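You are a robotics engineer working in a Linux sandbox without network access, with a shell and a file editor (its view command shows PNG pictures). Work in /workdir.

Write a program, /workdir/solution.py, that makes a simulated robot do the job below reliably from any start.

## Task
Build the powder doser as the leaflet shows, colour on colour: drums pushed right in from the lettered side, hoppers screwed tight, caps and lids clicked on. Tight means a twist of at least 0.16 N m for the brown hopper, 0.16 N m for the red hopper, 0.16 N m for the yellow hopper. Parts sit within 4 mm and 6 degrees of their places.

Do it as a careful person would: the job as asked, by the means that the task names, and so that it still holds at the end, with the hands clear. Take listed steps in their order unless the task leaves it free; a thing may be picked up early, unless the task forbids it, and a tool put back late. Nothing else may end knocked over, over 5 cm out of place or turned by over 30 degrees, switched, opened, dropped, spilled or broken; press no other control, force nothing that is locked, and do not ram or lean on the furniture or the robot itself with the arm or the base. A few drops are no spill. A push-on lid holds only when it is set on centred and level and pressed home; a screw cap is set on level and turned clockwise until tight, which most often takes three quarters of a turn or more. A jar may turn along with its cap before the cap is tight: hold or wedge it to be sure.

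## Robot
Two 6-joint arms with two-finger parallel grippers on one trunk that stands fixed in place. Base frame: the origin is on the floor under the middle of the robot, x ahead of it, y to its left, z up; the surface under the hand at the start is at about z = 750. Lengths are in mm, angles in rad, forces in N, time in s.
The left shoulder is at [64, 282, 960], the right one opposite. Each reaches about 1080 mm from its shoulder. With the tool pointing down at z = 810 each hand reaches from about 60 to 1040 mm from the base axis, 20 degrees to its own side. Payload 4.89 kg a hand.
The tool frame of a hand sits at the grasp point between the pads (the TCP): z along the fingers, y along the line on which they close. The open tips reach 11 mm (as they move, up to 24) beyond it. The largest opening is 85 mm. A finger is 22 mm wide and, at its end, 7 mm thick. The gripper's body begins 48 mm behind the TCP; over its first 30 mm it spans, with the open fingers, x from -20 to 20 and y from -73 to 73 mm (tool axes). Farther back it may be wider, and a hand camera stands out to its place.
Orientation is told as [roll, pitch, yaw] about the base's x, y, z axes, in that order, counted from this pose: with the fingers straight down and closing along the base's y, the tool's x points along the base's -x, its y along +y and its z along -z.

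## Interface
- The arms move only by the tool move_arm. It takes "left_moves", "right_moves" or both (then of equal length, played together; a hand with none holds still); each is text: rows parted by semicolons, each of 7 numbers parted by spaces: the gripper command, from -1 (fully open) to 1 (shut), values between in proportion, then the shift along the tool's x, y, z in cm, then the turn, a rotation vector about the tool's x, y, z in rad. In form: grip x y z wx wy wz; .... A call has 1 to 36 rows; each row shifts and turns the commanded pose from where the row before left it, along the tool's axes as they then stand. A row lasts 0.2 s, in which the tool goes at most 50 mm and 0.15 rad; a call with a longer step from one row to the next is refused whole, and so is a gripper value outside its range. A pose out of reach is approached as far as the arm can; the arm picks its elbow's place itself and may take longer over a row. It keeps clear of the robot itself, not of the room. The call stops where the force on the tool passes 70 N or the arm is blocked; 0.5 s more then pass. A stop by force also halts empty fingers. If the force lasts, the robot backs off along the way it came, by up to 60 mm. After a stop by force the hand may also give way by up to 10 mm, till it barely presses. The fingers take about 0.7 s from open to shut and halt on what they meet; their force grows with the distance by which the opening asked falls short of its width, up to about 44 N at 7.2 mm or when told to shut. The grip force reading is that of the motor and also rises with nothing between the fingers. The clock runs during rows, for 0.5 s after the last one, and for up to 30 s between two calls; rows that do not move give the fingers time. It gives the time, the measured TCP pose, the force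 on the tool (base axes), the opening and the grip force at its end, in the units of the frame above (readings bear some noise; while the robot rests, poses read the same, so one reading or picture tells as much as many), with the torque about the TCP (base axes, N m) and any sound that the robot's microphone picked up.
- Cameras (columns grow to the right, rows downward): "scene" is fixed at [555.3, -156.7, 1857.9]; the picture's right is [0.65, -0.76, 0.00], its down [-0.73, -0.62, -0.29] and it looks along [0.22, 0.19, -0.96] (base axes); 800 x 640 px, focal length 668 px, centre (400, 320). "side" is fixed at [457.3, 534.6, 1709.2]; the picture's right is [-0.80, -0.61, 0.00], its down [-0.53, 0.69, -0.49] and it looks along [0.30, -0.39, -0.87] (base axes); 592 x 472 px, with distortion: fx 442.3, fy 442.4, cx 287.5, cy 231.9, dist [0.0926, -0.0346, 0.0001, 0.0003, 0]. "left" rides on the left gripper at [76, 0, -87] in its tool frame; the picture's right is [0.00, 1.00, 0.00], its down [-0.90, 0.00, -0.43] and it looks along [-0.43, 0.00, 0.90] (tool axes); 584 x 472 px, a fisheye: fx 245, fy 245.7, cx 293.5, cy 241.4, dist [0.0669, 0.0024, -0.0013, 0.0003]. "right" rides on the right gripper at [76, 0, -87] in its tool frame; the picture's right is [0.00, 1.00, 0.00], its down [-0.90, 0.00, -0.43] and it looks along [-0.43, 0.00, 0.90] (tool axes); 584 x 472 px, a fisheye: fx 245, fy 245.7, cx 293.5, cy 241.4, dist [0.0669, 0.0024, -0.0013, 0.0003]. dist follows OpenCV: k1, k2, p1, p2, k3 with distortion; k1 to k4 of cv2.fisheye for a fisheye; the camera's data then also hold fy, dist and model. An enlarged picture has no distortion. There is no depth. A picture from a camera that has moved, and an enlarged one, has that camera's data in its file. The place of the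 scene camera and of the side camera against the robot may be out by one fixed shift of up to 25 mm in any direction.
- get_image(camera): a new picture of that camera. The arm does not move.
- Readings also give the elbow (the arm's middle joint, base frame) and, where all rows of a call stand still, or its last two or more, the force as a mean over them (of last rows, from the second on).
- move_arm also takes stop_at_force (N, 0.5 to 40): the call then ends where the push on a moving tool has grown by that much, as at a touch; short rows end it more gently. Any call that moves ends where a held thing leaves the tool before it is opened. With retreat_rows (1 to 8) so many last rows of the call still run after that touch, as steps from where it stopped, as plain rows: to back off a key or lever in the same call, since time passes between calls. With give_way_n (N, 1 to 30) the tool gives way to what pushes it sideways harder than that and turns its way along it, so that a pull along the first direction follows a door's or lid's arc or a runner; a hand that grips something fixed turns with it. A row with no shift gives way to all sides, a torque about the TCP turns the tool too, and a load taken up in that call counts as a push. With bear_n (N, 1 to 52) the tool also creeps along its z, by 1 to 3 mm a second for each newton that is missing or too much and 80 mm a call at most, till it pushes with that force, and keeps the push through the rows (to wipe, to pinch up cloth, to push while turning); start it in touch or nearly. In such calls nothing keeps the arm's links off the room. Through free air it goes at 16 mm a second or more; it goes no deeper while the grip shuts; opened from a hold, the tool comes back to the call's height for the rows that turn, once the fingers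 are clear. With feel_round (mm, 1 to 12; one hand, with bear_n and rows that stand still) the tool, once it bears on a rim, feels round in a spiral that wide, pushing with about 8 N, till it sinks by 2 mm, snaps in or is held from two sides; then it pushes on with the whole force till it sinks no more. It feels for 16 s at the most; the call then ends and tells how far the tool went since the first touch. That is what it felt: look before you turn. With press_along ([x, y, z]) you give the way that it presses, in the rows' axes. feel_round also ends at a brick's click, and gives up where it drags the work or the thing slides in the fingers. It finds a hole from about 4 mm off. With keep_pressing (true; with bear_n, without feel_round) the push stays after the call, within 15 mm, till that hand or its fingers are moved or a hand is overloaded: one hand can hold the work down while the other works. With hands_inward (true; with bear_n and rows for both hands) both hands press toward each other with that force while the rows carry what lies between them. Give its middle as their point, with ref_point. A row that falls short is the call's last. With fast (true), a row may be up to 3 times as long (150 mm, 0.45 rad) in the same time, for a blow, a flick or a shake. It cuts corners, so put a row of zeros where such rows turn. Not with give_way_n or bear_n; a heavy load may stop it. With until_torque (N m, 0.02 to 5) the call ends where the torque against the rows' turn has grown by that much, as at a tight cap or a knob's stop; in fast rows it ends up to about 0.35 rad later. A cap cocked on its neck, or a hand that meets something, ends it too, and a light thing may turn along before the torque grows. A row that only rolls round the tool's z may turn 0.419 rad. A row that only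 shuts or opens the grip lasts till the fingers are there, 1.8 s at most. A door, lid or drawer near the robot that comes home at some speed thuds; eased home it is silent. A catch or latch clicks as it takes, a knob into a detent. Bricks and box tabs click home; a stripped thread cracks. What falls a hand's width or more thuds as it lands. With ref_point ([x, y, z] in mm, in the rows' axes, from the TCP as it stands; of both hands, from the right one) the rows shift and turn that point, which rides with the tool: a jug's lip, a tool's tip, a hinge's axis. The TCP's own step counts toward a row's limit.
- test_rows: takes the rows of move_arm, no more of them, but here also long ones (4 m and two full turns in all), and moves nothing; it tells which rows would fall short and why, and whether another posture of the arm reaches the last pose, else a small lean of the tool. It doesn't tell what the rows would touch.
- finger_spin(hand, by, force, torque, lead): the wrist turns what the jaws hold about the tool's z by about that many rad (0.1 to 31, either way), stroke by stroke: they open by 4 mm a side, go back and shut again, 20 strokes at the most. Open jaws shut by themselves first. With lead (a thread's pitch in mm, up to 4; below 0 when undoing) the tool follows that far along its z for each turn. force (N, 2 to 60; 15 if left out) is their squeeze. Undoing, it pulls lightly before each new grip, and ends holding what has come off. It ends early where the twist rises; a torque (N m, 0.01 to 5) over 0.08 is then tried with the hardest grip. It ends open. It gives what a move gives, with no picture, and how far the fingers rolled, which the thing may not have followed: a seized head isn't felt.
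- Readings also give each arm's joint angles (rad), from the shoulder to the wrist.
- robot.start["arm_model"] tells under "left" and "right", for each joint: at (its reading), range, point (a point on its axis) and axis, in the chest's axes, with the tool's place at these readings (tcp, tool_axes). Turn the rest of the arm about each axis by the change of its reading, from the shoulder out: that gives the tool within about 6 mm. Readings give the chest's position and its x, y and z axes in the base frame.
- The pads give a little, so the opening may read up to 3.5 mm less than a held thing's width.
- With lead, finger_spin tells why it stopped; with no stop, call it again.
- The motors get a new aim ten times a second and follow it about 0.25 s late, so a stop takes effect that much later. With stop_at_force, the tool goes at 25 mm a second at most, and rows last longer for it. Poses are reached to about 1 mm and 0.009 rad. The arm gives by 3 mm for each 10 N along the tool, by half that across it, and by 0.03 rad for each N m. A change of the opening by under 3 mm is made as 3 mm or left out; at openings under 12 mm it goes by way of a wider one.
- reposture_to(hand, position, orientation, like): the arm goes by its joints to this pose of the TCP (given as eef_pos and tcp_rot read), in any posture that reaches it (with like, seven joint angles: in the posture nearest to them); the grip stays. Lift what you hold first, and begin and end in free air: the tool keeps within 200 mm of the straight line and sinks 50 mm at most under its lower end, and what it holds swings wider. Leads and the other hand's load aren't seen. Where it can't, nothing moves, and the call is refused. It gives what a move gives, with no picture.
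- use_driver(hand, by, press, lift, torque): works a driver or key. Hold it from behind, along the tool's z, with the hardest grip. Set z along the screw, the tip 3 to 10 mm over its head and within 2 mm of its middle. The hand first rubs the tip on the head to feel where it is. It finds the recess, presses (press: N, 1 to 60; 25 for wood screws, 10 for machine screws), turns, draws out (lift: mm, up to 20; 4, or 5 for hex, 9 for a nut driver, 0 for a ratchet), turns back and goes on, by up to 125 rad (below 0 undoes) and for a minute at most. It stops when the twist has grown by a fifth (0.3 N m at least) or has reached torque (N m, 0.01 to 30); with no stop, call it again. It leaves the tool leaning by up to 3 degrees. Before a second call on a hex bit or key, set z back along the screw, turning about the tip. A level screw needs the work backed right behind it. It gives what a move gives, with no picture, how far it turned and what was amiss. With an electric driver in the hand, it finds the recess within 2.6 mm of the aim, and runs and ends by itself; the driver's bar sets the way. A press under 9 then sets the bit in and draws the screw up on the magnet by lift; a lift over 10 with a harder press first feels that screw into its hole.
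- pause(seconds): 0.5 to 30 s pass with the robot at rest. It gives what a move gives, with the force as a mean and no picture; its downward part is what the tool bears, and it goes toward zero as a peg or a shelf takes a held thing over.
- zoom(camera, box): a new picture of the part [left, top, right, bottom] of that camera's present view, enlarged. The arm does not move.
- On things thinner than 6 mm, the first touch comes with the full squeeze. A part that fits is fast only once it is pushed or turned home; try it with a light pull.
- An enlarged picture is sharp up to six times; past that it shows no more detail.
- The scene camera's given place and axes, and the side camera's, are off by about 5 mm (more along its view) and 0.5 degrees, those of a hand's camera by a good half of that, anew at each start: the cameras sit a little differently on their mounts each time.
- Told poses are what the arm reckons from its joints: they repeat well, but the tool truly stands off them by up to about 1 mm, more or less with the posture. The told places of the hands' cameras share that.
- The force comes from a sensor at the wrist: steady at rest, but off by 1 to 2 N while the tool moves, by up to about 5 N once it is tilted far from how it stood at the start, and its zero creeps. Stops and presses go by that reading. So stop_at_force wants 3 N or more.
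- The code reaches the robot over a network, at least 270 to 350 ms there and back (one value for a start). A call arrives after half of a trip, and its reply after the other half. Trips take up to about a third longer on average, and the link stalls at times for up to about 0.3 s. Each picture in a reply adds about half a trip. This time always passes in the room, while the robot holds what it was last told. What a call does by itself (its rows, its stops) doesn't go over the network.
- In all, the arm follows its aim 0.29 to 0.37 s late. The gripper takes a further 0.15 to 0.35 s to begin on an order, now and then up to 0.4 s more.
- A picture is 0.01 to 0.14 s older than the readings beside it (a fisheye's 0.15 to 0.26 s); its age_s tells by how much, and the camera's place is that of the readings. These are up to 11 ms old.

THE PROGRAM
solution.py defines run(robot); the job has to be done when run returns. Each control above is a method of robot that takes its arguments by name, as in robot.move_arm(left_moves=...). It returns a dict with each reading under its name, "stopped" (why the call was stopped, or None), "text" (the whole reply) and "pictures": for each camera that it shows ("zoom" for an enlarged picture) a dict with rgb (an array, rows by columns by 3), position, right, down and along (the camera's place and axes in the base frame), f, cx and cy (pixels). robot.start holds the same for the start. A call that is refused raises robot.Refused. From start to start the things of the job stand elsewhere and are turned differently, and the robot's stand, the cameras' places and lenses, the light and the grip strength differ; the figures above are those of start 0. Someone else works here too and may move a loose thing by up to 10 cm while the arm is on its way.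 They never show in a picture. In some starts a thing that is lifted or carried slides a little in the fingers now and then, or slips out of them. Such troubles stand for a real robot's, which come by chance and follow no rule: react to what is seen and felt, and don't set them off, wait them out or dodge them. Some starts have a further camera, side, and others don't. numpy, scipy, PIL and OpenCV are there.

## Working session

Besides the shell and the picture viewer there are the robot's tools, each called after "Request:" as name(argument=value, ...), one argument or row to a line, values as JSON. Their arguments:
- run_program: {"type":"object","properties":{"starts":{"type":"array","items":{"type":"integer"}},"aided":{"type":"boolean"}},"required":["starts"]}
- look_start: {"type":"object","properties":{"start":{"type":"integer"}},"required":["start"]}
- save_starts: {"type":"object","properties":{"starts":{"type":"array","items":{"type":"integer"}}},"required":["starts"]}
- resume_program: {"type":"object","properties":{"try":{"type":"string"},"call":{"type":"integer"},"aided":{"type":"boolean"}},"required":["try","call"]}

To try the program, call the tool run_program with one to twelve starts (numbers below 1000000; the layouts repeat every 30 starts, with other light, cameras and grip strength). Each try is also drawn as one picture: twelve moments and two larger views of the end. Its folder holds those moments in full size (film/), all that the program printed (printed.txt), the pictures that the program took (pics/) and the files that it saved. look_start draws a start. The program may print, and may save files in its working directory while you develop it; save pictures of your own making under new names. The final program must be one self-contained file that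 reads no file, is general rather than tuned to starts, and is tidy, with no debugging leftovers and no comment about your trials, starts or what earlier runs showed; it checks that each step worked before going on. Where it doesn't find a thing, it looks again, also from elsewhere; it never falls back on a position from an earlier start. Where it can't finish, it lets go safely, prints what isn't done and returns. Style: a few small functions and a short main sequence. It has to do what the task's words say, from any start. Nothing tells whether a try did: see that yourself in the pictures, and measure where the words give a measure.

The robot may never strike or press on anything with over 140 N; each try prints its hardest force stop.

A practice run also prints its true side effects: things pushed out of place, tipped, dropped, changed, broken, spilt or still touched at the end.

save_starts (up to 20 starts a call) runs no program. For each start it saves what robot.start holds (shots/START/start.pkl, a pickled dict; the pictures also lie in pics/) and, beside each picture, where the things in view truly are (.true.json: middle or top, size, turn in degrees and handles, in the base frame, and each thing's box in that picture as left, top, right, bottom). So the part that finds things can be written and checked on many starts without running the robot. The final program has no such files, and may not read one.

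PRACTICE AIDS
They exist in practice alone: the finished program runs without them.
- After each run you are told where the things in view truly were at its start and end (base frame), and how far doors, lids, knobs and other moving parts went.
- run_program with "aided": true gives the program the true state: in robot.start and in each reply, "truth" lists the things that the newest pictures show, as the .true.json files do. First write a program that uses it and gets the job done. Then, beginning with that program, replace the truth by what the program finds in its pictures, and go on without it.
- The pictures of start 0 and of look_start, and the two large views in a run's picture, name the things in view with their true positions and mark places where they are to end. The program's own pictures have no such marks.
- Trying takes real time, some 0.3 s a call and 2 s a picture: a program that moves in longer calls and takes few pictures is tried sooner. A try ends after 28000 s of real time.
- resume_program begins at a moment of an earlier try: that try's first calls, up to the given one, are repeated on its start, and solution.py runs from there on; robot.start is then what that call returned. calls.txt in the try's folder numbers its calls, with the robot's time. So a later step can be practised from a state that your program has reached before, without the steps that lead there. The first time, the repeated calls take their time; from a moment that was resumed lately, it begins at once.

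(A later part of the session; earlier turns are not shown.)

```bash
cd /workdir && cat dev/src/30_arm.py dev/src/55_bench.py
```

```text
# ---------------------------------------------------------------- arms

BASE = np.array([60.0, 420.0, 960.0])
UPPER_ARM, FOREARM, WRIST_ASIDE, WRIST_OUT, HAND = 425.0, 392.0, 134.0, 100.0, 242.0
WIDEST, SLACK = 85.0, 11.0
SPRING = 0.3  # how far the arm gives for each newton


class Mishap(Exception):
    """Something did not go as planned."""


def tip(gap):
    """How far the fingertips stand beyond the TCP at this opening."""
    return np.sqrt(57.5 ** 2 - (gap / 2 - 5.5) ** 2) - 32.5


def hand_boxes(gap):
    """The gripper as boxes (low corner, high corner) in the tool frame; the fingers come first."""
    y, z = gap / 2, tip(gap)
    finger = np.array([[(-11, y, z - 37.5), (11, y + 7, z)],
                       [(-7.5, y + 7, z - 38), (7.5, y + 15, z - 6.5)],
                       [(-19.5, y, -62), (19.5, y + 18, z - 37.5)],
                       [(-15, y + 18, -62), (15, y + 33, z - 42)]])
    body = [[(-20, -42, -100), (20, 42, -48)], [(-15, -73, -95), (15, 73, -58)],
            [(-56, -38, -125), (38, 38, -82)], [(38, -16, -125), (98, 16, -82)]]
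    return np.vstack([finger, np.sort(finger * [1, -1, 1], 1), body])


def swept_boxes(width):
    """The room that the gripper takes while it closes on, or lets go of, something of this width."""
    shut, ajar = hand_boxes(width), hand_boxes(min(width + SLACK, WIDEST) if width else 0)
    return np.stack([np.minimum(shut, ajar)[:, 0], np.maximum(shut, ajar)[:, 1]], 1)


def fouls(points, width):
    """Whether the gripper would meet any of these points (tool frame) on its way to a grip."""
    low, high = swept_boxes(width + 1.5).transpose(1, 0, 2)[:, :, None]
    return bool(((points > low - [1.5, 0, 999]) & (points < high + [1.5, 0, 1.5])).all(-1).any())


@cache
def hand_points(width):
    """Points along the edges and over the ends of the gripper's boxes."""
    points = []
    for i, (low, high) in enumerate(swept_boxes(width)):
        axes = [np.linspace(a, b, int((b - a) / (5 if i in (0, 1, 4, 5) else 14)) + 2) for a, b in zip(low, high)]
        p = grid(*axes)
        points.append(p[(p[:, 2] == high[2]) | (np.sum((p == low) | (p == high), 1) >= 2)])
    return np.vstack(points)


def lean(tools):
    return angle_between(tools[..., :3, 2], -Z)


def aimed(yaw, tilt=0.0, toward=0.0):
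    """The tool pointing down, turned by `yaw`, then leant so that it points toward a heading."""
    return turn([np.sin(toward), -np.cos(toward), 0], tilt) @ turn(Z, yaw) @ pose(R=DOWN)


def fingertip(aims, point, push):
    """Tool poses, turned like the aims, that bring the edge of the shut fingertips leading a push to a point."""
    edges = np.clip(100 * aims[:, :3, 0] @ push, -11, 11)
    return np.array([pose(point) @ aim @ shift(-edge, 0, -tip(0)) for aim, edge in zip(aims, edges)])


class Posture:
    """The arm's joints for tool poses, and the strain of getting there (inf: out of reach)."""

    def __init__(self, side, tools):
        mirror = np.array([1, side, 1])
        along, across = tools[..., :3, 2] * mirror, tools[..., :3, 0] * mirror
        wrist = tools[..., :3, 3] * mirror - BASE - HAND * along
        span = np.maximum(np.hypot(wrist[..., 0], wrist[..., 1]), WRIST_ASIDE + 1)
        swing = heading(wrist) + np.arcsin(WRIST_ASIDE / span)
        out = np.stack([np.cos(swing), np.sin(swing), 0 * swing], -1)
        aside = np.cross(Z, out)
        spindle = unit(np.cross(along, aside))
        knuckle = wrist - WRIST_OUT * spindle + WRIST_ASIDE * aside
        ahead, up = np.sum(knuckle * out, -1), knuckle[..., 2]
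        cosine = (ahead ** 2 + up ** 2 - UPPER_ARM ** 2 - FOREARM ** 2) / (2 * UPPER_ARM * FOREARM)
        bend = np.arccos(np.clip(cosine, -1, 1))
        lift = np.arctan2(ahead, up) - np.arctan2(FOREARM * np.sin(bend), UPPER_ARM + FOREARM * np.cos(bend))
        elbow = UPPER_ARM * (np.sin(lift)[..., None] * out + np.cos(lift)[..., None] * Z)
        self.neutral = -spindle * mirror
        self.roll = side * np.arctan2(np.sum(np.cross(spindle, across) * along, -1), -np.sum(spindle * across, -1))
        sideways = np.abs(np.sum(along * aside, -1))
        fine = (bend > 0.22) & (bend < 2.7) & (ahead > 130) & (sideways < 0.93) & (np.abs(self.roll) < 2.95)
        strain = 3 * np.maximum(0.6 - bend, 0) + 0.04 * self.roll ** 2 + 5 * np.maximum(sideways - 0.75, 0)
        self.strain = np.where(fine, strain, np.inf)
        links = [wrist + 105 * along, wrist + 50 * along, wrist, wrist - WRIST_OUT * spindle, knuckle]
        links += [knuckle + t * (elbow - knuckle) for t in (0.2, 0.4, 0.6, 0.8, 1.0)]
        self.links = (np.stack(links, -2) + BASE) * mirror
        self.radii = np.array([42, 45, 60, 60, 62, 48, 48, 48, 48, 70])


class Arm:
    """One arm with its gripper and camera; remembers the latest readings."""

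    def __init__(self, robot, name):
        self.robot, self.name, self.side = robot, name, 1 if name == "left" else -1
        self.load = self.grip = self.other = None  # the part held, the tool's pose in its frame, the other arm
        self.opening, self.width, self.staying, self.snaps = WIDEST, 0.0, False, 0
        self.rest = pose((430, 520 * self.side, 1050), DOWN)
        self.read(robot.start)
        self.lens = robot.start["pictures"][name]
        self.camera = Camera(inv(self.pose) @ camera_pose(self.lens))

    def read(self, reply):
        told = {key[len(self.name) + 1:]: value for key, value in reply.items() if key.startswith(self.name + "_")}
        self.pose = pose(told["eef_pos"], Rotation.from_euler("xyz", told["tcp_rot"]).as_matrix() @ DOWN)
        self.force, self.gap, self.stopped = np.array(told["wrist_force"]), told["finger_gap"], reply["stopped"] or ""
        self.snaps += "snap" in reply["text"]
        if self.load:
            self.load.pose = self.pose @ inv(self.grip)
            if self.gap < self.width - 6:
                lost, self.load = self.load, None
                raise Mishap(f"the {lost} slipped out of the fingers")

    def posture(self, tools):
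        return Posture(self.side, tools)

    def play(self, steps, **options):
        """Plays steps, each a pose relative to the one before; false if the robot stopped early."""
        grip = 1 - 2 * self.opening / WIDEST
        rows = [" ".join(f"{v:.5f}" for v in (grip, *step[:3, 3] / 10, *rotvec(step))) for step in steps]
        for first in range(0, len(rows), 36):
            self.read(self.robot.move_arm(**{self.name + "_moves": ";".join(rows[first:first + 36])}, **options))
            if "left the tool" in self.stopped:
                self.read(self.robot.pause(seconds=1))
                raise Mishap(f"something slipped in the {self.name} hand")
            if self.stopped:
                return False
        return True

    def between(self, a, b, fractions):
        """Poses on the straight way from a to b, with the wrist rolling within its range."""
        t = np.asarray(fractions)[:, None]
        way = np.tile(np.eye(4), (len(t), 1, 1))
        way[:, :3, 3] = a[:3, 3] * (1 - t) + b[:3, 3] * t
        way[:, :3, 2] = along = unit(a[:3, 2] * (1 - t) + b[:3, 2] * t)
        roll = self.posture(a).roll * (1 - t) + self.posture(b).roll * t
        way[:, :3, 0] = Rotation.from_rotvec(-along * roll).apply(self.posture(way).neutral)
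        way[:, :3, 1] = np.cross(along, way[:, :3, 0])
        return way

    def move(self, *goals, step=45.0, **options):
        """Goes through the goals in straight lines, by at most `step` a row, and eases to a halt."""
        way = [self.pose]
        for goal in goals:
            fine = [way[-1], *self.between(way[-1], goal, np.linspace(0, 1, 21)[1:])]
            hops = inv(fine[:-1]) @ fine[1:]
            rows = 20 * max(norm(hops[:, :3, 3], axis=1).max() / step, norm(rotvec(hops), axis=1).max() / 0.14)
            count = max(1, int(np.ceil(rows)))
            ticks = np.arange(1.0, count + 1)
            if goal is goals[-1] and rows * step > 12 and step > 6:
                ticks = np.r_[ticks[:-1], count - 0.25, count - 0.04, count]
            way += list(self.between(way[-1], goal, ticks / count))
        return self.play(inv(way[:-1]) @ way[1:], **options)

    def go(self, *goals, **options):
        """A move that is meant to get through."""
        if not self.move(*goals, **options) or norm((self.pose - goals[-1])[:3, 3]) > 20:
            raise Mishap(f"the {self.name} arm was held up ({self.stopped or 'out of reach'})")

    def settle(self, goal):
        """Goes to a nearby goal and takes up what error is left."""
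        for _ in range(3):
            error = inv(self.pose) @ goal
            if norm(error[:3, 3]) < 0.35 and norm(rotvec(error)) < 0.005:
                break
            self.go(goal, step=15)

    def feel(self, goal, force, step=1.5):
        """Creeps toward a goal and eases off at a touch; true if it touched."""
        start, before = self.pose, self.force
        if self.move(goal, step=step, stop_at_force=force):
            return False
        back = unit((start - goal)[:3, 3])
        self.move(pose(back * np.clip(SPRING * ((self.force - before) @ back - 2), 0, 8)) @ self.pose, step=5)
        return True

    def jaws(self, opening):
        self.opening = float(np.clip(opening, 0, WIDEST))
        self.play([np.eye(4)] * 2)

    def picture(self, points, margin=12.0):
        """An enlarged picture from the hand camera that takes in these points."""
        p = apply(inv(self.pose @ self.camera.mount), points)
        slopes = np.clip(p[:, :2] / np.maximum(p[:, 2:], 1), -1.4, 1.4)
        middle = (slopes.max(0) + slopes.min(0)) / 2
        half = max(np.ptp(slopes, axis=0).max() / 2 + margin / np.median(p[:, 2]), 0.2)
        rim = middle + half * np.array([(-1, -1), (-1, 1), (1, -1), (1, 1)])
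        off = norm(rim, axis=1, keepdims=True)
        angle = np.arctan(off)
        bent = angle * np.polyval([*self.lens["dist"][::-1], 1], angle ** 2)
        pixels = rim / off * bent * self.lens["f"] + [self.lens["cx"], self.lens["cy"]]
        box = np.clip([*pixels.min(0), *pixels.max(0)], 0, self.lens["rgb"].shape[1::-1] * 2)
        picture = self.robot.zoom(camera=self.name, box=[int(round(v)) for v in box])["pictures"]["zoom"]
        return View(picture, self.camera, self.gap)


# ---------------------------------------------------------------- getting about

CLEAR = 50.0  # how far the hand stands off before and after a touch
WORST = 25.0


class Bench:
    """The table with the kit on it, and the two arms that work there."""

    def __init__(self, robot):
        self.arms = left, right = Arm(robot, "left"), Arm(robot, "right")
        left.other, right.other = right, left
        self.parts, self.refusal = kit(), robot.Refused
        self.plinth, self.bridge = (part for part in self.parts if part.kind in (PLINTH, BRIDGE))
        self.ground, self.bare = np.full(Relief.SHAPE, TABLE, np.float32), np.zeros(Relief.SHAPE, bool)
        self.shunned = []  # tool poses at which the hand met something

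    def others(self, *parts):
        return [part for part in self.parts if part.pose is not None and part not in parts]

    def heights(self, *without):
        """The heights of the parts that lie about or are built in."""
        hulls = [part.hull for part in self.others(*without, *(arm.load for arm in self.arms))]
        return Relief.of(np.vstack([np.zeros(3), *hulls]))

    def relief(self, *without):
        return Relief(np.maximum(self.ground, self.heights(*without).heights))

    def arm_near(self, point):
        return self.arms[int(point[1] < 0)]

    def put(self, part, T):
        """Notes a part's pose; what is built on it goes along."""
        for guest in self.parts:
            if guest.host is part and guest.built:
                self.put(guest, T @ inv(part.pose) @ guest.pose)
        part.pose = T


def links_depth(posture, relief):
    return relief.depth(posture.links - posture.radii[:, None] * Z, 40)


def effort(bench, arm, tools, widths, relief, clear=CLEAR):
    """How unwelcome it is to bring the hand to each of these poses and away again (inf: impossible)."""
    shape, tools = tools.shape[:-2], tools.reshape(-1, 4, 4)
    widths = np.broadcast_to(widths, shape).ravel()
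    postures = arm.posture(np.array([tools, tools @ shift(z=-clear), shift(z=0.8 * clear) @ tools]))
    cost = (postures.strain + np.maximum(links_depth(postures, relief), 0) / 5).max(0)
    cost += lean(tools) ** 2 + (np.maximum(-arm.side * tools[:, 1, 3], 0) / 250) ** 2
    for shunned in bench.shunned:
        cost += 2.0 * (norm((tools - shunned)[:, :3] @ [[60, 0], [0, 0], [0, 60], [1, 1]], axis=(1, 2)) < 40)
    cost[(cost > 8) | (lean(tools) > 1.15)] = np.inf
    for width in np.unique(widths):
        points = np.vstack([hand_points(float(width)), hand_points(float(width))[::3] - 30 * Z])
        open_ = np.flatnonzero(np.isfinite(cost) & (widths == width))
        for batch in np.array_split(open_, len(open_) // 150 + 1):
            cost[batch] += relief.risk(apply(tools[batch], points))
    return cost.reshape(shape)


def easiest(cost):
    """The index of the least cost."""
    index = np.unravel_index(np.argmin(cost), cost.shape)
    if cost[index] > WORST:
        raise Mishap("there is no safe way to get at it")
    return index


def route_cost(arm, route, points, relief):
    way = [arm.between(a, b, spaced(0, 1, 30 / max(stride(a, b), 1))) for a, b in zip(route, route[1:])]
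    weights = np.concatenate([np.full(len(w), stride(a, b) / len(w)) for w, a, b in zip(way, route, route[1:])])
    way = np.vstack(way)
    posture, swept = arm.posture(way), apply(way, points)
    depths = relief.depth(swept, 20) + 20, 10 * (relief.depth(swept, 4) + 3), 5 * links_depth(posture, relief)
    return weights @ (1 + np.minimum(posture.strain, 1000) + np.maximum(depths, 0).sum(0) / 2)


def stride(a, b):
    return max(norm((a - b)[:3, 3]), 100 * norm(rotvec(inv(a) @ b)))


def travel(bench, arm, goal):
    """Takes the hand and its load to a goal, over and round what stands in the way."""
    if not arm.other.staying and stride(arm.other.pose, arm.other.rest) > 30 and goal is not arm.rest:
        travel(bench, arm.other, arm.other.rest)
    relief, points = bench.relief(), hand_points(float(round(max(arm.gap, arm.opening))))[::2]
    if arm.load:
        points = np.vstack([points, apply(inv(arm.grip), arm.load.solid.hull[::7])])
    routes = [[arm.pose, *(shift(min(near - T[0, 3], 0), 0, max(high - T[2, 3], 0)) @ T for T in (arm.pose, goal)), goal]
              for near, high in product((2000, 860, 740, 600), (0, 900, 950, 1000, 1060, 1130))]
    route = min(routes, key=lambda route: route_cost(arm, route, points, relief))
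    arm.go(*(T for T, after in zip(route[1:], route[2:]) if min(stride(T, after), stride(T, arm.pose)) > 1), goal)


# ---------------------------------------------------------------- finding the parts

AIMS = np.array([aimed(yaw, *tilt) for yaw in around(12)
                 for tilt in [(0, 0), *product((0.3, 0.6, 0.85), (-1.4, -0.7, 0, 0.7, 1.4))]])
SURE, POOR = 0.4, 0.2  # ratings above which a part counts as found, and below which as missing
RESTING = springs((0.1, 0.1, 10), (300, 300, 1))


def window(arm, half, up):
    """Two points that span a square window of the hand camera's view."""
    return apply(arm.pose @ arm.camera.mount, 100 * np.array([(half, half - up, 1), (-half, -half - up, 1)]))


def facing(arm, aims, point, distance, ahead):
    """Tool poses that have a point in the camera's sight; `ahead` moves it toward the fingers' line."""
    mount = arm.camera.mount
    return pose(point) @ aims @ pose(-mount[:3, 3] - distance * unit(mount[:3, 2] + ahead * Z))


def overview(bench, offset=0.0):
    """Pictures of the whole table, each arm taking its half."""
    views = []
    for arm in bench.arms:
        arm.opening = WIDEST
        travel(bench, arm, arm.rest)
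    for arm in bench.arms:
        columns, own = [(525, 0.25), (375, 0.12), (225, 0), (75, 0)], []
        for x, forward in ((560, 0), (690, 0), (800, 0.15), (900, 0.45)):
            for y, outward in columns:
                tilt = np.array([forward, arm.side * outward])
                travel(bench, arm, shift(x - offset, arm.side * (y - offset), 1050) @ aimed(0, norm(tilt), heading(tilt)))
                own.append(arm.picture(window(arm, 0.58, 0.16), 0))
            columns.reverse()
        arm.camera.balance(own)
        views += own
    return views


def adjust_camera(bench, arm, views):
    """Calibrates an arm's camera on the plinth."""
    plinth = bench.plinth
    views = [v for v in views if v.camera is arm.camera and v.sees(plinth.hull).mean() > 0.3]
    for yaw in (0, 1.4, 0.7, -0.7, -1.4):
        aims = np.array([aimed(yaw, tilt, -0.4 * arm.side) for tilt in np.arange(0.35 * (abs(yaw) == 0.7), 1, 0.1)])
        tools = facing(arm, aims, plinth.middle + 60 * arm.side * Y, 240, 1)
        tool = tools[np.argmin(np.maximum(arm.posture(tools).strain, 0.6))]
        travel(bench, arm, tool)
        views.append(arm.picture(window(arm, 0.42, 0.2), 0))
    plinth.pose = calibrate(arm.camera, plinth.solid, plinth.pose, views)
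    arm.go(shift(z=100) @ arm.pose, arm.rest)


def unexplained(bench, part, T):
    """Whether a sighting of a part lies clear of the other parts."""
    hull = apply(T, part.solid.hull)
    return np.mean(bench.heights(part).grown(2)[Relief.cells(hull)] > hull[:, 2] - 1) < 0.4


def survey(bench):
    """Finds all parts, and charts what else stands on the table."""
    for offset in (0, 40):
        views = overview(bench, offset)
        found = sightings(PLINTH, bench.plinth.paint, views, *AREA, 1)
        if found and found[0][0] > POOR:
            break
    else:
        raise Mishap("the plinth is not to be seen")
    bench.plinth.rating, bench.plinth.pose = found[0]
    for arm in bench.arms:
        adjust_camera(bench, arm, views)
    views = [view.behind([]) for view in views]
    for kind in (BRIDGE, POST, CUP, HOUSING, HOPPER, LID, DRUM, CAP):
        for paint in dict.fromkeys(part.paint for part in bench.parts if part.kind is kind):
            alike = sorted((p for p in bench.parts if (p.kind, p.paint) == (kind, paint)), key=lambda p: p.station)
            poses = [T for _, T in sightings(kind, paint, views, *AREA, len(alike)) if unexplained(bench, alike[0], T)]
            for part, T in zip(alike, sorted(poses[:len(alike)], key=lambda T: T[1, 3])):
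                part.pose = T
    bench.ground, bench.bare = chart(views, bench.others())
    return True


def look(bench, arm, point, radius, earlier):
    """A picture of a ball of space, from a side that the earlier ones have not shown."""
    relief, distance = bench.relief(), 170 + 0.9 * radius
    tools = facing(arm, AIMS, point, distance, 0.3)
    rays = unit((tools @ arm.camera.mount)[:, :3, 3] - point)
    sight = point + rays[:, None] * np.linspace(min(radius, 60), distance, 20)[:, None]
    cost = effort(bench, arm, tools, WIDEST, relief, 10) + 4 * (angle_between(rays, Z) - 0.55) ** 2
    cost += np.clip(relief.depth(sight, 4) / 10, 0, 3) + 0.1 * abs(arm.posture(tools).roll - arm.posture(arm.pose).roll)
    cost += sum(3 * np.exp(-(angle_between(rays, view.eye - point) / 0.6) ** 2) for view in earlier)
    arm.opening = WIDEST
    travel(bench, arm, tools[easiest(cost)])
    return arm.picture(point + radius * Solid.OUTLOOKS)


def screened(bench, part, view):
    """The view, knowing of the other parts that may hide some of this one."""
    sight = np.linspace(part.middle, view.eye, 12)
    return view.behind([(other.solid, other.pose) for other in bench.others(part)
                        if norm(sight - other.middle, axis=1).min() < other.solid.radius + part.solid.radius])


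def refit(bench, part, views):
    """Corrects the pose of a part that has stayed where it was; false if the views do not bear that out."""
    guess = levelled(part.pose, part.solid.middle) if part.home else part.pose
    T = fit(part.solid, guess, views, (4, 2.5, 1.5, 1, 0.7), RESTING)
    if rate(part.solid, part.paint, T, views) < max(POOR, 0.6 * part.rating) or stride(T, guess) > 12:
        return False
    bench.put(part, T)
    return True


def glance(bench, arm, part, spot):
    """Takes a last look at a part round one spot of it, from where the hand stands."""
    hull = part.hull[norm(part.hull - spot, axis=1) < 110]
    if not refit(bench, part, [screened(bench, part, arm.picture(hull))]):
        raise Mishap(f"the {part} is not where it was")


def unmistakable(part, T, views):
    """Whether the views tell a pose from those twins of it that matter."""
    rivals = [T @ twin for twin in part.kind.twins if norm(rotvec(twin)) > 0.8]
    merits = [merit(part.solid, part.paint, U, views) for U in [T] + rivals]
    return merits[0] > 1.03 * max(merits[1:], default=0)


def examine(bench, part):
    """Looks closely at the place where a part is thought to be; gives the best pose there and its rating."""
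    arm, views = bench.arm_near(part.middle), []
    while len(views) < 4:
        views.append(look(bench, arm, part.middle, part.solid.radius, views))
        if len(views) < 2:
            continue
        if part.built and part.host:
            refit(bench, part.host, [screened(bench, part.host, view) for view in views])
        seen = [screened(bench, part, view) for view in views]
        T = fit(part.solid, part.pose, seen)
        rating = rate(part.solid, part.paint, T, seen)
        if part.built and rating > SURE and part.kind is not HOUSING:
            break
        rating, T = polish(part.kind, part.paint, T, seen)
        if rating < POOR or unmistakable(part, T, seen):
            break
    return rating, T


def search(bench, part):
    """Places where a missing part may be: first round where it was, then all over the table."""
    if part.pose is not None:
        point, views = np.r_[part.middle[:2], PLAN_HEIGHT], []
        for _ in range(4):
            views.append(look(bench, bench.arm_near(point), point, 140 + part.solid.radius / 3, views))
        yield sightings(part.kind, part.paint, views, point[:2] - 145, point[:2] + 145, 2)
    yield sightings(part.kind, part.paint, overview(bench, 40), *AREA, 3)


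def locate(bench, part):
    """Finds out just where a part is."""
    found = [(0, None) if part.pose is None else examine(bench, part)]
    if found[0][0] < (POOR if part.built and part.host else SURE):
        for places in search(bench, part):
            before = part.pose
            for T in [T for rating, T in places if rating > POOR / 2 and unexplained(bench, part, T)][:2]:
                part.pose = T
                found.append(examine(bench, part))
                if found[-1][0] > SURE:
                    break
            part.pose = before
            if max(rating for rating, _ in found) > POOR:
                break
    part.rating, T = max(found, key=lambda pair: pair[0])
    if part.rating < POOR:
        raise Mishap(f"the {part} is not to be seen")
    bench.put(part, T)
    if part.host:
        part.built = part.built and part.entered
    if not part.built:
        under = Relief.of(part.hull).grown(8) > 0
        bench.ground[under] = np.minimum(bench.ground[under], max(part.hull[:, 2].min(), TABLE))
```

```bash
cd /workdir && cat dev/src/60_handling.py dev/src/65_finish.py dev/src/70_task.py dev/src/90_dev.py
```

```text
# ---------------------------------------------------------------- choosing grips

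REGRASP = 2.5


def stance_efforts(kind, grips, widths):
    """The effort of holding a part by each grip (columns) while it lies on a bare table in each stance (rows)."""
    tools = kind.stances[:, None, None] @ np.array(kind.spins)[:, None] @ grips
    low = np.zeros(tools.shape[:-2])
    for width in np.unique(widths):
        corners = np.vstack([grid(*box.T) for box in swept_boxes(width)])
        for stance, row in zip(tools, low):
            row[:, widths == width] = (stance[:, widths == width, 2] @ np.c_[corners, np.ones(len(corners))].T).min(-1)
    return np.where((low > 1) & (lean(tools) < 1), lean(tools) ** 2 + 0.6 * (low < 2.4), np.inf).min(1)


def seat_efforts(bench, arm, part, grips, widths):
    """The effort of seating a part, for each of its seatings (rows) and each grip (columns)."""
    tools = part.goal(part.kind.proud) @ part.kind.seatings[:, None] @ grips
    cost = effort(bench, arm, tools, widths, bench.relief(part))
    if part.kind is DRUM:
        wrists = tools[..., :3, 3] - 200 * tools[..., :3, 2]
        cost += (np.maximum(arm.side * (bench.bridge.middle[1] - wrists[..., 1]) - 20, 0) / 15) ** 2
        cost[1:] += 1.5
    return cost


def pick_efforts(bench, arm, part):
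    grips, widths, drawbacks = part.kind.grips
    tools = part.pose @ np.array(part.kind.spins)[:, None] @ grips
    return effort(bench, arm, tools, widths, bench.relief(part)) + drawbacks


def plan(bench, part):
    """The first grip on the cheapest way to a part's seat, and what it costs to go on from each stance."""
    grips, widths, drawbacks = part.kind.grips
    seats = np.array([seat_efforts(bench, arm, part, grips, widths).min(0) for arm in bench.arms])
    stances = stance_efforts(part.kind, grips, widths)
    detours = np.inf
    for _ in range(3):
        onward = REGRASP + (stances + drawbacks + np.minimum(seats.min(0), detours)).min(1)
        detours = (stances + onward[:, None]).min(0)
    picks = np.array([pick_efforts(bench, arm, part) for arm in bench.arms])
    return easiest(picks + np.minimum(seats, detours)[:, None]), onward


# ---------------------------------------------------------------- picking and placing

SLIDES = [shift(x, 0, z) for x, z in ((0, 0), (5, 0), (-5, 0), (0, 5), (0, -5), (10, 0), (-10, 0), (0, 10))]
SLIDES += [shift(z=14) @ turn(Y, a) @ shift(z=-14) for a in (0.2, -0.2, 0.45, -0.45)]
HOPS = np.array([(0, 0), (1, 0), (-0.5, 0.87), (-0.5, -0.87), (-1, 0), (0.5, -0.87), (0.5, 0.87)])


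def reach_for(bench, arm, part, grip, opening, clear=CLEAR):
    """Brings the fingers to a pose in a part's frame, after a last look at the part."""
    arm.opening = min(opening, WIDEST)
    travel(bench, arm, part.pose @ grip @ shift(z=-clear))
    glance(bench, arm, part, (part.pose @ grip)[:3, 3])
    tool = part.pose @ grip
    arm.settle(tool @ shift(z=5 - clear))
    if arm.feel(tool, 5, step=4):
        bench.shunned.append(tool)
        raise Mishap(f"the fingers met something on their way to the {part}")
    arm.settle(tool)


def clasp(arm, part, width):
    arm.jaws(0)
    if abs(arm.gap - width) > 3:
        raise Mishap(f"the fingers missed the {part}")


def weigh_up(arm, view):
    """Measures how the load sits between the fingers."""
    part, tied = arm.load, springs((0.1, 3, 0.1), (30, 1, 30), arm.pose[:3, :3])
    fits = [fit(part.solid, arm.pose @ slide @ inv(arm.grip), [view], stiffness=tied) for slide in SLIDES]
    merits = np.array([merit(part.solid, part.paint, T, [view]) for T in fits])
    merits[0] *= 1.1
    if rate(part.solid, part.paint, fits[merits.argmax()], [view]) > POOR:
        part.pose = fits[merits.argmax()]
        arm.grip = inv(part.pose) @ arm.pose


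def pick(bench, part, side, spin, index):
    """Takes a part up by one of its grips; gives the arm that holds it."""
    arm, (grips, widths, _) = bench.arms[side], part.kind.grips
    grip, width = part.kind.spins[spin] @ grips[index], float(widths[index])
    reach_for(bench, arm, part, grip, width + SLACK)
    clasp(arm, part, width)
    arm.load, arm.grip, arm.width, part.built = part, grip, width, False
    arm.go(shift(z=40) @ arm.pose, step=15)
    weigh_up(arm, arm.picture(part.hull))
    return arm


def let_go(arm):
    """Opens the fingers a little and draws them back."""
    arm.load, arm.staying = None, False
    arm.jaws(max(arm.gap + SLACK * (arm.opening < arm.gap - 1), arm.opening))
    arm.move(arm.pose @ shift(z=-CLEAR), step=20)


def free_spots(bench, part):
    """The best few places on bare table in front of the plinth."""
    free = bench.bare & (bench.heights(part).grown(4) == 0)
    room = cv2.distanceTransform(free.astype(np.uint8), cv2.DIST_L2, 5) * Relief.CELL
    offsets = grid(range(-280, -110, 20), range(-200, 201, 25))
    spots = np.c_[bench.plinth.middle[:2] + offsets, np.full(len(offsets), TABLE)]
    cost = np.maximum(100 - room[Relief.cells(spots)], 0) + 0.1 * norm(spots[:, :2] - (600, 0), axis=1)
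    return spots[np.argsort(cost)[:12:3]]


def set_down(bench, arm, stance=None):
    """Sets the load down on a free spot: in a given stance, or else in the easiest."""
    part, kind, relief = arm.load, arm.load.kind, bench.relief()
    stance = stance_efforts(kind, arm.grip[None], np.array([arm.width])).argmin() if stance is None else stance
    spins = kind.stances[stance] @ kind.spins
    spin = spins[lean(spins @ arm.grip).argmin()]
    places = np.array([pose(spot) @ T @ spin for spot in free_spots(bench, part) for T in ROUND])
    cost = effort(bench, arm, places @ arm.grip, arm.width, relief)
    cost += np.maximum(relief.depth(apply(places, part.solid.hull[::3]), 10) - 1, 0)
    cost += (norm(rotvec(inv(part.pose) @ places), axis=1) * part.solid.radius / 250) ** 2
    tool = places[easiest(cost)] @ arm.grip
    travel(bench, arm, shift(z=30) @ tool)
    arm.settle(shift(z=14) @ tool)
    if not arm.feel(shift(z=-12) @ tool, 4):
        bench.shunned.append(tool)
        raise Mishap(f"nothing bears the {part} there")
    let_go(arm)


def fetch(bench, part):
    """Takes a part up in a grip that suits its seat, setting it down and taking it anew where that is needed."""
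    for _ in range(5):
        choice, onward = plan(bench, part)
        arm = pick(bench, part, *choice)
        held = arm.grip[None], np.array([arm.width])
        detours = stance_efforts(part.kind, *held)[:, 0] + onward
        if seat_efforts(bench, arm, part, *held).min() < min(detours.min(), WORST):
            return arm
        set_down(bench, arm, detours.argmin())
        locate(bench, part)
    raise Mishap(f"no grip on the {part} suits its seat")


def steady(bench, worker, tool):
    """Brings one hand near a pose, and has the other hold the far end of the bridge."""
    travel(bench, worker, tool @ shift(z=-CLEAR))
    arm, inward = worker.other, worker.side * QUARTER
    grip = shift(0, arm.side * POSTS[0], 3) @ aimed(inward, 0.4, inward) @ shift(z=-tip(56))
    worker.staying = True
    try:
        reach_for(bench, arm, bench.bridge, grip, 72)
    finally:
        worker.staying = False
    arm.staying = True
    clasp(arm, bench.bridge, 56)


def line_up(bench, arm, views):
    """Measures the load and its host in one picture, taken from where the hand stands."""
    part, host = arm.load, arm.load.host
    hull = host.hull[norm(host.hull - part.goal()[:3, 3], axis=1) < 75 + part.solid.radius / 2]
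    view = arm.picture(np.vstack([part.hull, hull]))
    weigh_up(arm, view)
    views.append(screened(bench, host, view))
    if not refit(bench, host, views):
        host.rating = 0.0
        raise Mishap(f"the {host} is not where it was")


def join(bench, arm):
    """Sets the load into its seat, trying round the measured place until it goes in, and lets go."""
    part, kind = arm.load, arm.load.kind
    spin = kind.seatings[easiest(seat_efforts(bench, arm, part, arm.grip[None], arm.width))[0]]
    across = part.host.pose[:3, 1:3] if kind is DRUM else part.host.pose[:3, :2]

    def tool(out, hop=(0, 0)):
        return pose(across @ hop) @ part.goal(out) @ spin @ arm.grip

    if kind is DRUM:
        steady(bench, arm, tool(kind.lead + 35))
    travel(bench, arm, tool(kind.lead + 35))
    for spread in (1.0, 2.0):
        views = []
        for clear in (35, 8):
            arm.settle(tool(kind.lead + clear))
            line_up(bench, arm, views)
        for hop in spread * HOPS:
            arm.settle(tool(kind.lead + 3, hop))
            arm.feel(tool(kind.proud - 3 * (kind is not DRUM), hop), 4 if kind is DRUM else 6, step=1.3)
            if part.errors()[0] < kind.proud + min(3.0, (kind.lead - kind.proud) / 2):
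                part.built = True
                return let_go(arm)
            arm.go(pose(part.way_out * (kind.lead + 3 - part.errors()[0])) @ arm.pose, step=10)
    raise Mishap(f"the {part} does not go in")


# ---------------------------------------------------------------- driving parts home

UPRIGHT_AIMS = np.array([aimed(yaw) for yaw in around(12)])


def press(bench, arm, part):
    """Clicks a cap or a lid on with the shut fingertips."""
    tools = fingertip(UPRIGHT_AIMS, part.middle + (part.solid.high - part.solid.middle + 6) * Z, -Z)
    tool, snaps = tools[easiest(effort(bench, arm, tools, 0, bench.relief(), 18))], arm.snaps
    reach_for(bench, arm, part, inv(part.pose) @ tool, 0, 18)
    start = arm.pose
    if arm.feel(shift(z=-14) @ start, 4):
        for force in (28, 50):
            if arm.snaps == snaps:
                arm.play([np.eye(4)] * 8, bear_n=force)
    arm.move(shift(z=30) @ arm.pose, step=10)
    part.fast = part.fast or arm.snaps > snaps


def screw(bench, arm, part):
    """Screws a hopper tight while the other hand holds the bridge."""
    tools = pose(apply(part.pose, 58 * Z)) @ UPRIGHT_AIMS @ shift(z=-tip(56))
    tool = tools[easiest(effort(bench, arm, tools, 56, bench.relief(part)))]
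    steady(bench, arm, tool)
    reach_for(bench, arm, part, inv(part.pose) @ tool, 67)
    for _ in range(4):
        arm.read(arm.robot.finger_spin(hand=arm.name, by=7, force=30, torque=0.3, lead=3))
        if arm.stopped:
            break
    part.fast, arm.opening = "torque asked" in arm.stopped, arm.gap
    part.sink()
    let_go(arm)


def pinch(bench, arm, part):
    """Slides a drum home by closing the fingers across its knob and the back of its housing."""
    housing, span = part.host, 60.2
    grip = part.seat @ shift(span / 2 - 16, 0, -6) @ aimed(-arm.side * QUARTER) @ shift(z=-tip(span))
    steady(bench, arm, housing.pose @ grip)
    reach_for(bench, arm, housing, shift(x=-max(part.errors()[0] / 2 - 1, 0)) @ grip, WIDEST)
    arm.go(housing.pose @ grip, step=2)
    for opening in (76, 68, 0):
        arm.jaws(opening)
    part.fast = abs(arm.gap - span) < 2
    part.sink(arm.gap - span)
    let_go(arm)


def poke(bench, arm, part):
    """Pushes a drum home with a fingertip, where its hopper is in the way of a pinch."""
    housing, before = part.host, shift(x=-part.errors()[0] - 8)
    aims = np.array([aimed(yaw, 0.8) for yaw in (0, np.pi)])
    grips = part.seat @ fingertip(aims, -16 * X, X)
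    grip = grips[easiest(effort(bench, arm, housing.pose @ before @ grips, 0, bench.relief(part)))]
    steady(bench, arm, housing.pose @ before @ grip)
    reach_for(bench, arm, housing, before @ grip, 0)
    arm.feel(housing.pose @ shift(x=0.7) @ grip, 4, step=1)
    part.fast = True
    part.sink()
    let_go(arm)


def drive_home(bench, part):
    """Finishes a joint that needs more than setting in."""
    arm = bench.arms[int(part.station < 0)] if part.station else bench.arm_near(part.middle)
    covered = any(other.built and other.host is part.host and other is not part for other in bench.parts)
    {CAP: press, LID: press, HOPPER: screw, DRUM: poke if covered else pinch}[part.kind](bench, arm, part)


# ---------------------------------------------------------------- making room to work

FARTHEST_PULL = 46


def drag(bench, part, distance):
    """Pulls the plinth or the bridge toward the robot by a fingertip in its middle hole."""
    wall = 22.3 if part.kind is PLINTH else 11.4
    aims = np.array([aimed(yaw, tilt) for yaw in (0, np.pi) for tilt in (0.5, 0.65, 0.8)])
    grips = fingertip(aims, np.array([7 - wall, 0, 9]), -Z)
    above = shift(z=14) @ grips
    side, index = easiest(np.array([effort(bench, arm, part.pose @ above, 0, bench.relief()) for arm in bench.arms]))
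    arm = bench.arms[side]
    reach_for(bench, arm, part, above[index], 0)
    if not arm.feel(part.pose @ grips[index], 5):
        start = arm.pose
        arm.move(shift(x=-distance - 4) @ start, step=3, stop_at_force=35)
        arm.move(shift(x=3) @ arm.pose, step=3)
        bench.put(part, shift(x=min(arm.pose[0, 3] - start[0, 3] + 2, 0)) @ part.pose)
    arm.go(shift(z=20) @ arm.pose, shift(z=20) @ arm.pose @ shift(z=-CLEAR), step=15)


def clear_way(bench, part, distance):
    """Sets aside the loose parts that lie where the plinth or the bridge is to be pulled."""
    path = Relief.of(np.vstack([part.hull, part.hull - (distance + 4) * X])).grown(4)
    for other in bench.others(bench.plinth, bench.bridge):
        if other.kind is not POST and path[Relief.cells(other.hull)].any():
            locate(bench, other)
            choice = easiest(np.array([pick_efforts(bench, arm, other) for arm in bench.arms]))
            set_down(bench, pick(bench, other, *choice))


def strain_at(bench, part, pull):
    """How hard it would be, after such a pull, to take up the bridge or to work on top of the doser."""
    pulled = shift(x=-pull) @ part.pose
    if part.kind is BRIDGE:
        grips, widths, drawbacks = part.kind.grips
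        relief = bench.relief(part)
        return min((effort(bench, arm, pulled @ grips, widths, relief) + drawbacks).min() for arm in bench.arms) / 4
    tools = np.array([pulled @ pose((0, y, 285), DOWN) for y in STATIONS.values()])
    left, right = (arm.posture(tools).strain for arm in bench.arms)
    return max(left[0], min(left[1], right[1]), right[2])


def draw_near(bench, part, nearest):
    """Pulls the plinth or the bridge within reach, but not nearer than `nearest`; true once no pull is needed."""
    pulls = np.arange(max(part.pose[0, 3] - nearest, 0), -4, -4).clip(0)
    strains = np.array([strain_at(bench, part, pull) for pull in pulls]).clip(0.5, 9)
    distance = pulls[np.flatnonzero(strains == strains.min())[-1 if strains.min() < 9 else 0]]
    if distance < 5 or strains[-1] < 0.8:
        return True
    clear_way(bench, part, distance)
    drag(bench, part, distance)
    locate(bench, part)
    return False


# ---------------------------------------------------------------- the job


def free_hands(bench, after_mishap=False):
    """Lets go of the bridge and sets down what is held; after a mishap, draws back from whatever was touched."""
    for arm in sorted(bench.arms, key=lambda arm: not arm.staying):
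        if arm.load:
            weigh_up(arm, arm.picture(arm.load.hull))
            set_down(bench, arm)
        elif arm.staying or (after_mishap and stride(arm.pose, arm.rest) > 30):
            let_go(arm)


def persist(bench, step, *arguments, tries=9):
    """Repeats a step until it finds nothing left to do, and gets clear after each mishap."""
    troubled = False
    for _ in range(tries):
        try:
            free_hands(bench, troubled)
            troubled = False
            if step(bench, *arguments):
                return True
        except (Mishap, bench.refusal) as mishap:
            print(f"Trying again: {mishap}")
            troubled = True
    return False


def relocate(bench, part):
    """Finds a part anew, beginning with the plinth and going up through its hosts."""
    if part.host:
        relocate(bench, part.host)
    locate(bench, part)


def advance(bench, part):
    """Looks at a part and takes it one step nearer its seat; true once it is seen to be home."""
    if not part.host.rating:
        relocate(bench, part.host)
    if not part.host.built:
        return advance(bench, part.host) and False
    locate(bench, part)
    if part.home:
        return True
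    if part.built and part.kind.proud:
        drive_home(bench, part)
    else:
        join(bench, fetch(bench, part))
    return False


def prepare(bench):
    """Surveys the table and brings the plinth and the bridge within reach."""
    if not persist(bench, survey, tries=2):
        return False
    persist(bench, draw_near, bench.plinth, bench.plinth.pose[0, 3] - FARTHEST_PULL, tries=4)
    if persist(bench, lambda _: locate(bench, bench.bridge) or True, tries=2):
        persist(bench, draw_near, bench.bridge, bench.plinth.pose[0, 3] + 100, tries=4)
    return True


def withdraw(bench):
    for arm in bench.arms:
        arm.opening = WIDEST
        travel(bench, arm, arm.rest)
    return True


def run(robot):
    bench = Bench(robot)
    if prepare(bench):
        for part in bench.parts[1:]:
            part.done = persist(bench, advance, part)
            if not part.built:
                break
        for part in bench.parts:
            if part.kind is DRUM and part.built:
                part.done = persist(bench, advance, part)
    persist(bench, withdraw, tries=4)
    undone = [str(part) for part in bench.parts[1:] if not part.done]
    print("Not done: " + ", ".join(undone) if undone else "The doser is built.")
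import sys, time, pickle, traceback
np.set_printoptions(suppress=True, linewidth=200, precision=2)
cv2.setNumThreads(1)
_F = open("log.txt", "w", buffering=1); _P = open("fits.pkl", "wb"); _S = dict(t=0, pic=0, calls=0, truth=[], t0=time.time())
def LOG(*a): _F.write("%6.0f c%d p%d " % (_S["t"], _S["calls"], _S["pic"]) + " ".join(map(str, a)) + "\n")
def _show(T): return "%s %s" % (T[:3, 3].round(1), np.degrees(Rotation.from_matrix(T[:3, :3]).as_euler("xyz")).round(1))
def _err(part, T=None):
    m = apply(part.pose if T is None else T, part.solid.middle)
    c = [m - t["centre"] for t in _S["truth"] if part.kind.name in t["name"] and (part.paint not in STATIONS or part.paint in t["name"])]
    return "true-err %s" % min(c, key=norm).round(1) if c else ""
def _dump(tag, part, T, views):
    pickle.dump((tag, part.kind.name, part.paint, T, [(v.index, v.camera.fix, v.camera.cast, v.camera.told, v.gap, [([k.name for k in (PLINTH, BRIDGE, POST, CUP, CAP, HOUSING, DRUM, HOPPER, LID) if k.solid is s][0], U) for s, U in v.screens]) for v in views]), _P); _P.flush()
class _Spy:
    def __init__(s, robot): s.r, s.start, s.Refused = robot, robot.start, robot.Refused
    def __getattr__(s, name):
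        def call(**k):
            rep = getattr(s.r, name)(**k); _S["calls"] += 1; _S["t"] = rep.get("time_s", _S["t"])
            if name == "zoom": _S["pic"] += 1; _S["truth"] = rep.get("truth", [])
            else:
                odd = [l for l in rep["text"].split("\n") if not l.startswith(("left_", "right_", "time_s", "chest", "stopped", "truth")) and l.strip()]
                if rep["stopped"] or odd: LOG("    ", name, {a: b for a, b in k.items() if "moves" not in a}, rep["stopped"], " | ".join(odd)[:330])
            return rep
        return call
def _wrap(name, after=None, before=None, owner=None):
    f = getattr(owner, name) if owner else globals()[name]
    def g(*a, **k):
        if before: before(*a, **k)
        r = f(*a, **k)
        if after: after(r, *a, **k)
        return r
    setattr(owner, name, g) if owner else globals().__setitem__(name, g)
def _tag(v, arm, *a): v.index, v.gap = _S["pic"] - 1, arm.gap
_wrap("picture", _tag, owner=Arm)
_wrap("rate", lambda r, s, p, T, v: _S.update(rate=r, views=v, T=T))
_wrap("easiest", None, lambda c: (sys._getframe(2).f_code.co_name != "look" or c.min() > 4) and LOG("  cost", sys._getframe(2).f_code.co_name, "%.1f" % c.min()))
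_wrap("examine", lambda r, b, p: (LOG("  examine", p, "r%.2f" % r[0], "n%d" % len(_S["views"]), _show(r[1]), "moved %.1f" % stride(r[1], p.pose), _err(p, r[1])), _dump("examine", p, r[1], _S["views"])))
_wrap("locate", lambda r, b, p: p.built and p.host and LOG("  seat", p, "out/aside/angle", np.array(p.errors()) * [1, 1, 57.3], "fast", p.fast))
_wrap("refit", lambda r, b, p, v: (LOG("  refit", p, r, "r%.2f/%.2f" % (_S["rate"], p.rating), "moved", (_S["T"] - _S["old"])[:3, 3].round(1), "%.1f" % np.degrees(norm(rotvec(inv(_S["old"]) @ _S["T"]))), _err(p, _S["T"])), _dump("refit", p, _S["T"], v)), lambda b, p, v: _S.update(old=p.pose))
_wrap("weigh_up", lambda r, a, v: (LOG("  in hand", a.load, "r%.2f" % _S["rate"], "slid", (apply(inv(a.grip), a.load.solid.middle) - apply(inv(_S["old"]), a.load.solid.middle)).round(1), np.degrees(rotvec(inv(a.grip) @ _S["old"])).round(1), _err(a.load)), _dump("hand", a.load, _S["T"], [v])), lambda a, v: _S.update(old=a.grip))
_wrap("clasp", lambda r, a, p, w: LOG("  clasp", a.name, p, "gap %.1f/%.1f" % (a.gap, w), "lean %.2f" % lean(a.pose), a.pose[:3, 3].round(1), "F", a.force))
_wrap("feel", lambda r, a, goal, *x, **k: (r or sys._getframe(2).f_code.co_name != "reach_for") and LOG("  feel", sys._getframe(2).f_code.co_name, r, "short", (a.pose - goal)[:3, 3].round(1), "F", a.force, "lean %.2f" % lean(a.pose), np.array(a.load.errors()) * [1, 1, 57.3] if a.load and sys._getframe(2).f_code.co_name == "join" else ""), owner=Arm)
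_wrap("settle", lambda r, a, goal: stride(a.pose, goal) > 0.8 and LOG("  unsettled", sys._getframe(2).f_code.co_name, _show(inv(goal) @ a.pose)), owner=Arm)
for _n in ("press", "screw", "pinch", "poke"):
    _wrap(_n, lambda r, b, a, p, n=_n: LOG("  did", n, a.name, p, p.fast, np.array(p.errors()).round(2)))
_wrap("drag", None, lambda b, p, d: LOG("DRAG", p, d))
_wrap("set_down", None, lambda b, a, s=None: LOG("  set down", a.load, s))
_wrap("sightings", lambda r, k, p, *a: LOG("  sight", k.name, p, " ".join("%.2f@%s" % (x, apply(T, k.solid.middle).round().astype(int)) for x, T in r)))
def _surveyed(r, b):
    LOG("fix", *[_show(a.camera.fix) for a in b.arms]); np.savez_compressed("chart.npz", ground=b.ground, bare=b.bare)
    pickle.dump([(p.kind.name, p.paint, p.pose) for p in b.parts], open("parts.pkl", "wb"))
_wrap("survey", _surveyed)
_persist = persist
def persist(bench, step, *a, **k):
    LOG("STEP", step.__name__, *a[:1], getattr(a[0], "station", "") if a else "", "wall %.0f cpu %.0f" % (time.time() - _S["t0"], time.process_time()))
    def guarded(*x):
        try: return step(*x)
        except (Mishap, bench.refusal) as e: LOG("MISHAP", e); raise
        except Exception: LOG("BUG", traceback.format_exc()); raise Mishap("bug")
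    return _persist(bench, guarded, *a, **k)
_run = run
def run(robot):
    _run(_Spy(robot)); import resource; LOG("END wall %.0f cpu %.0f mem %d" % (time.time() - _S["t0"], time.process_time(), resource.getrusage(0).ru_maxrss / 1000))
```

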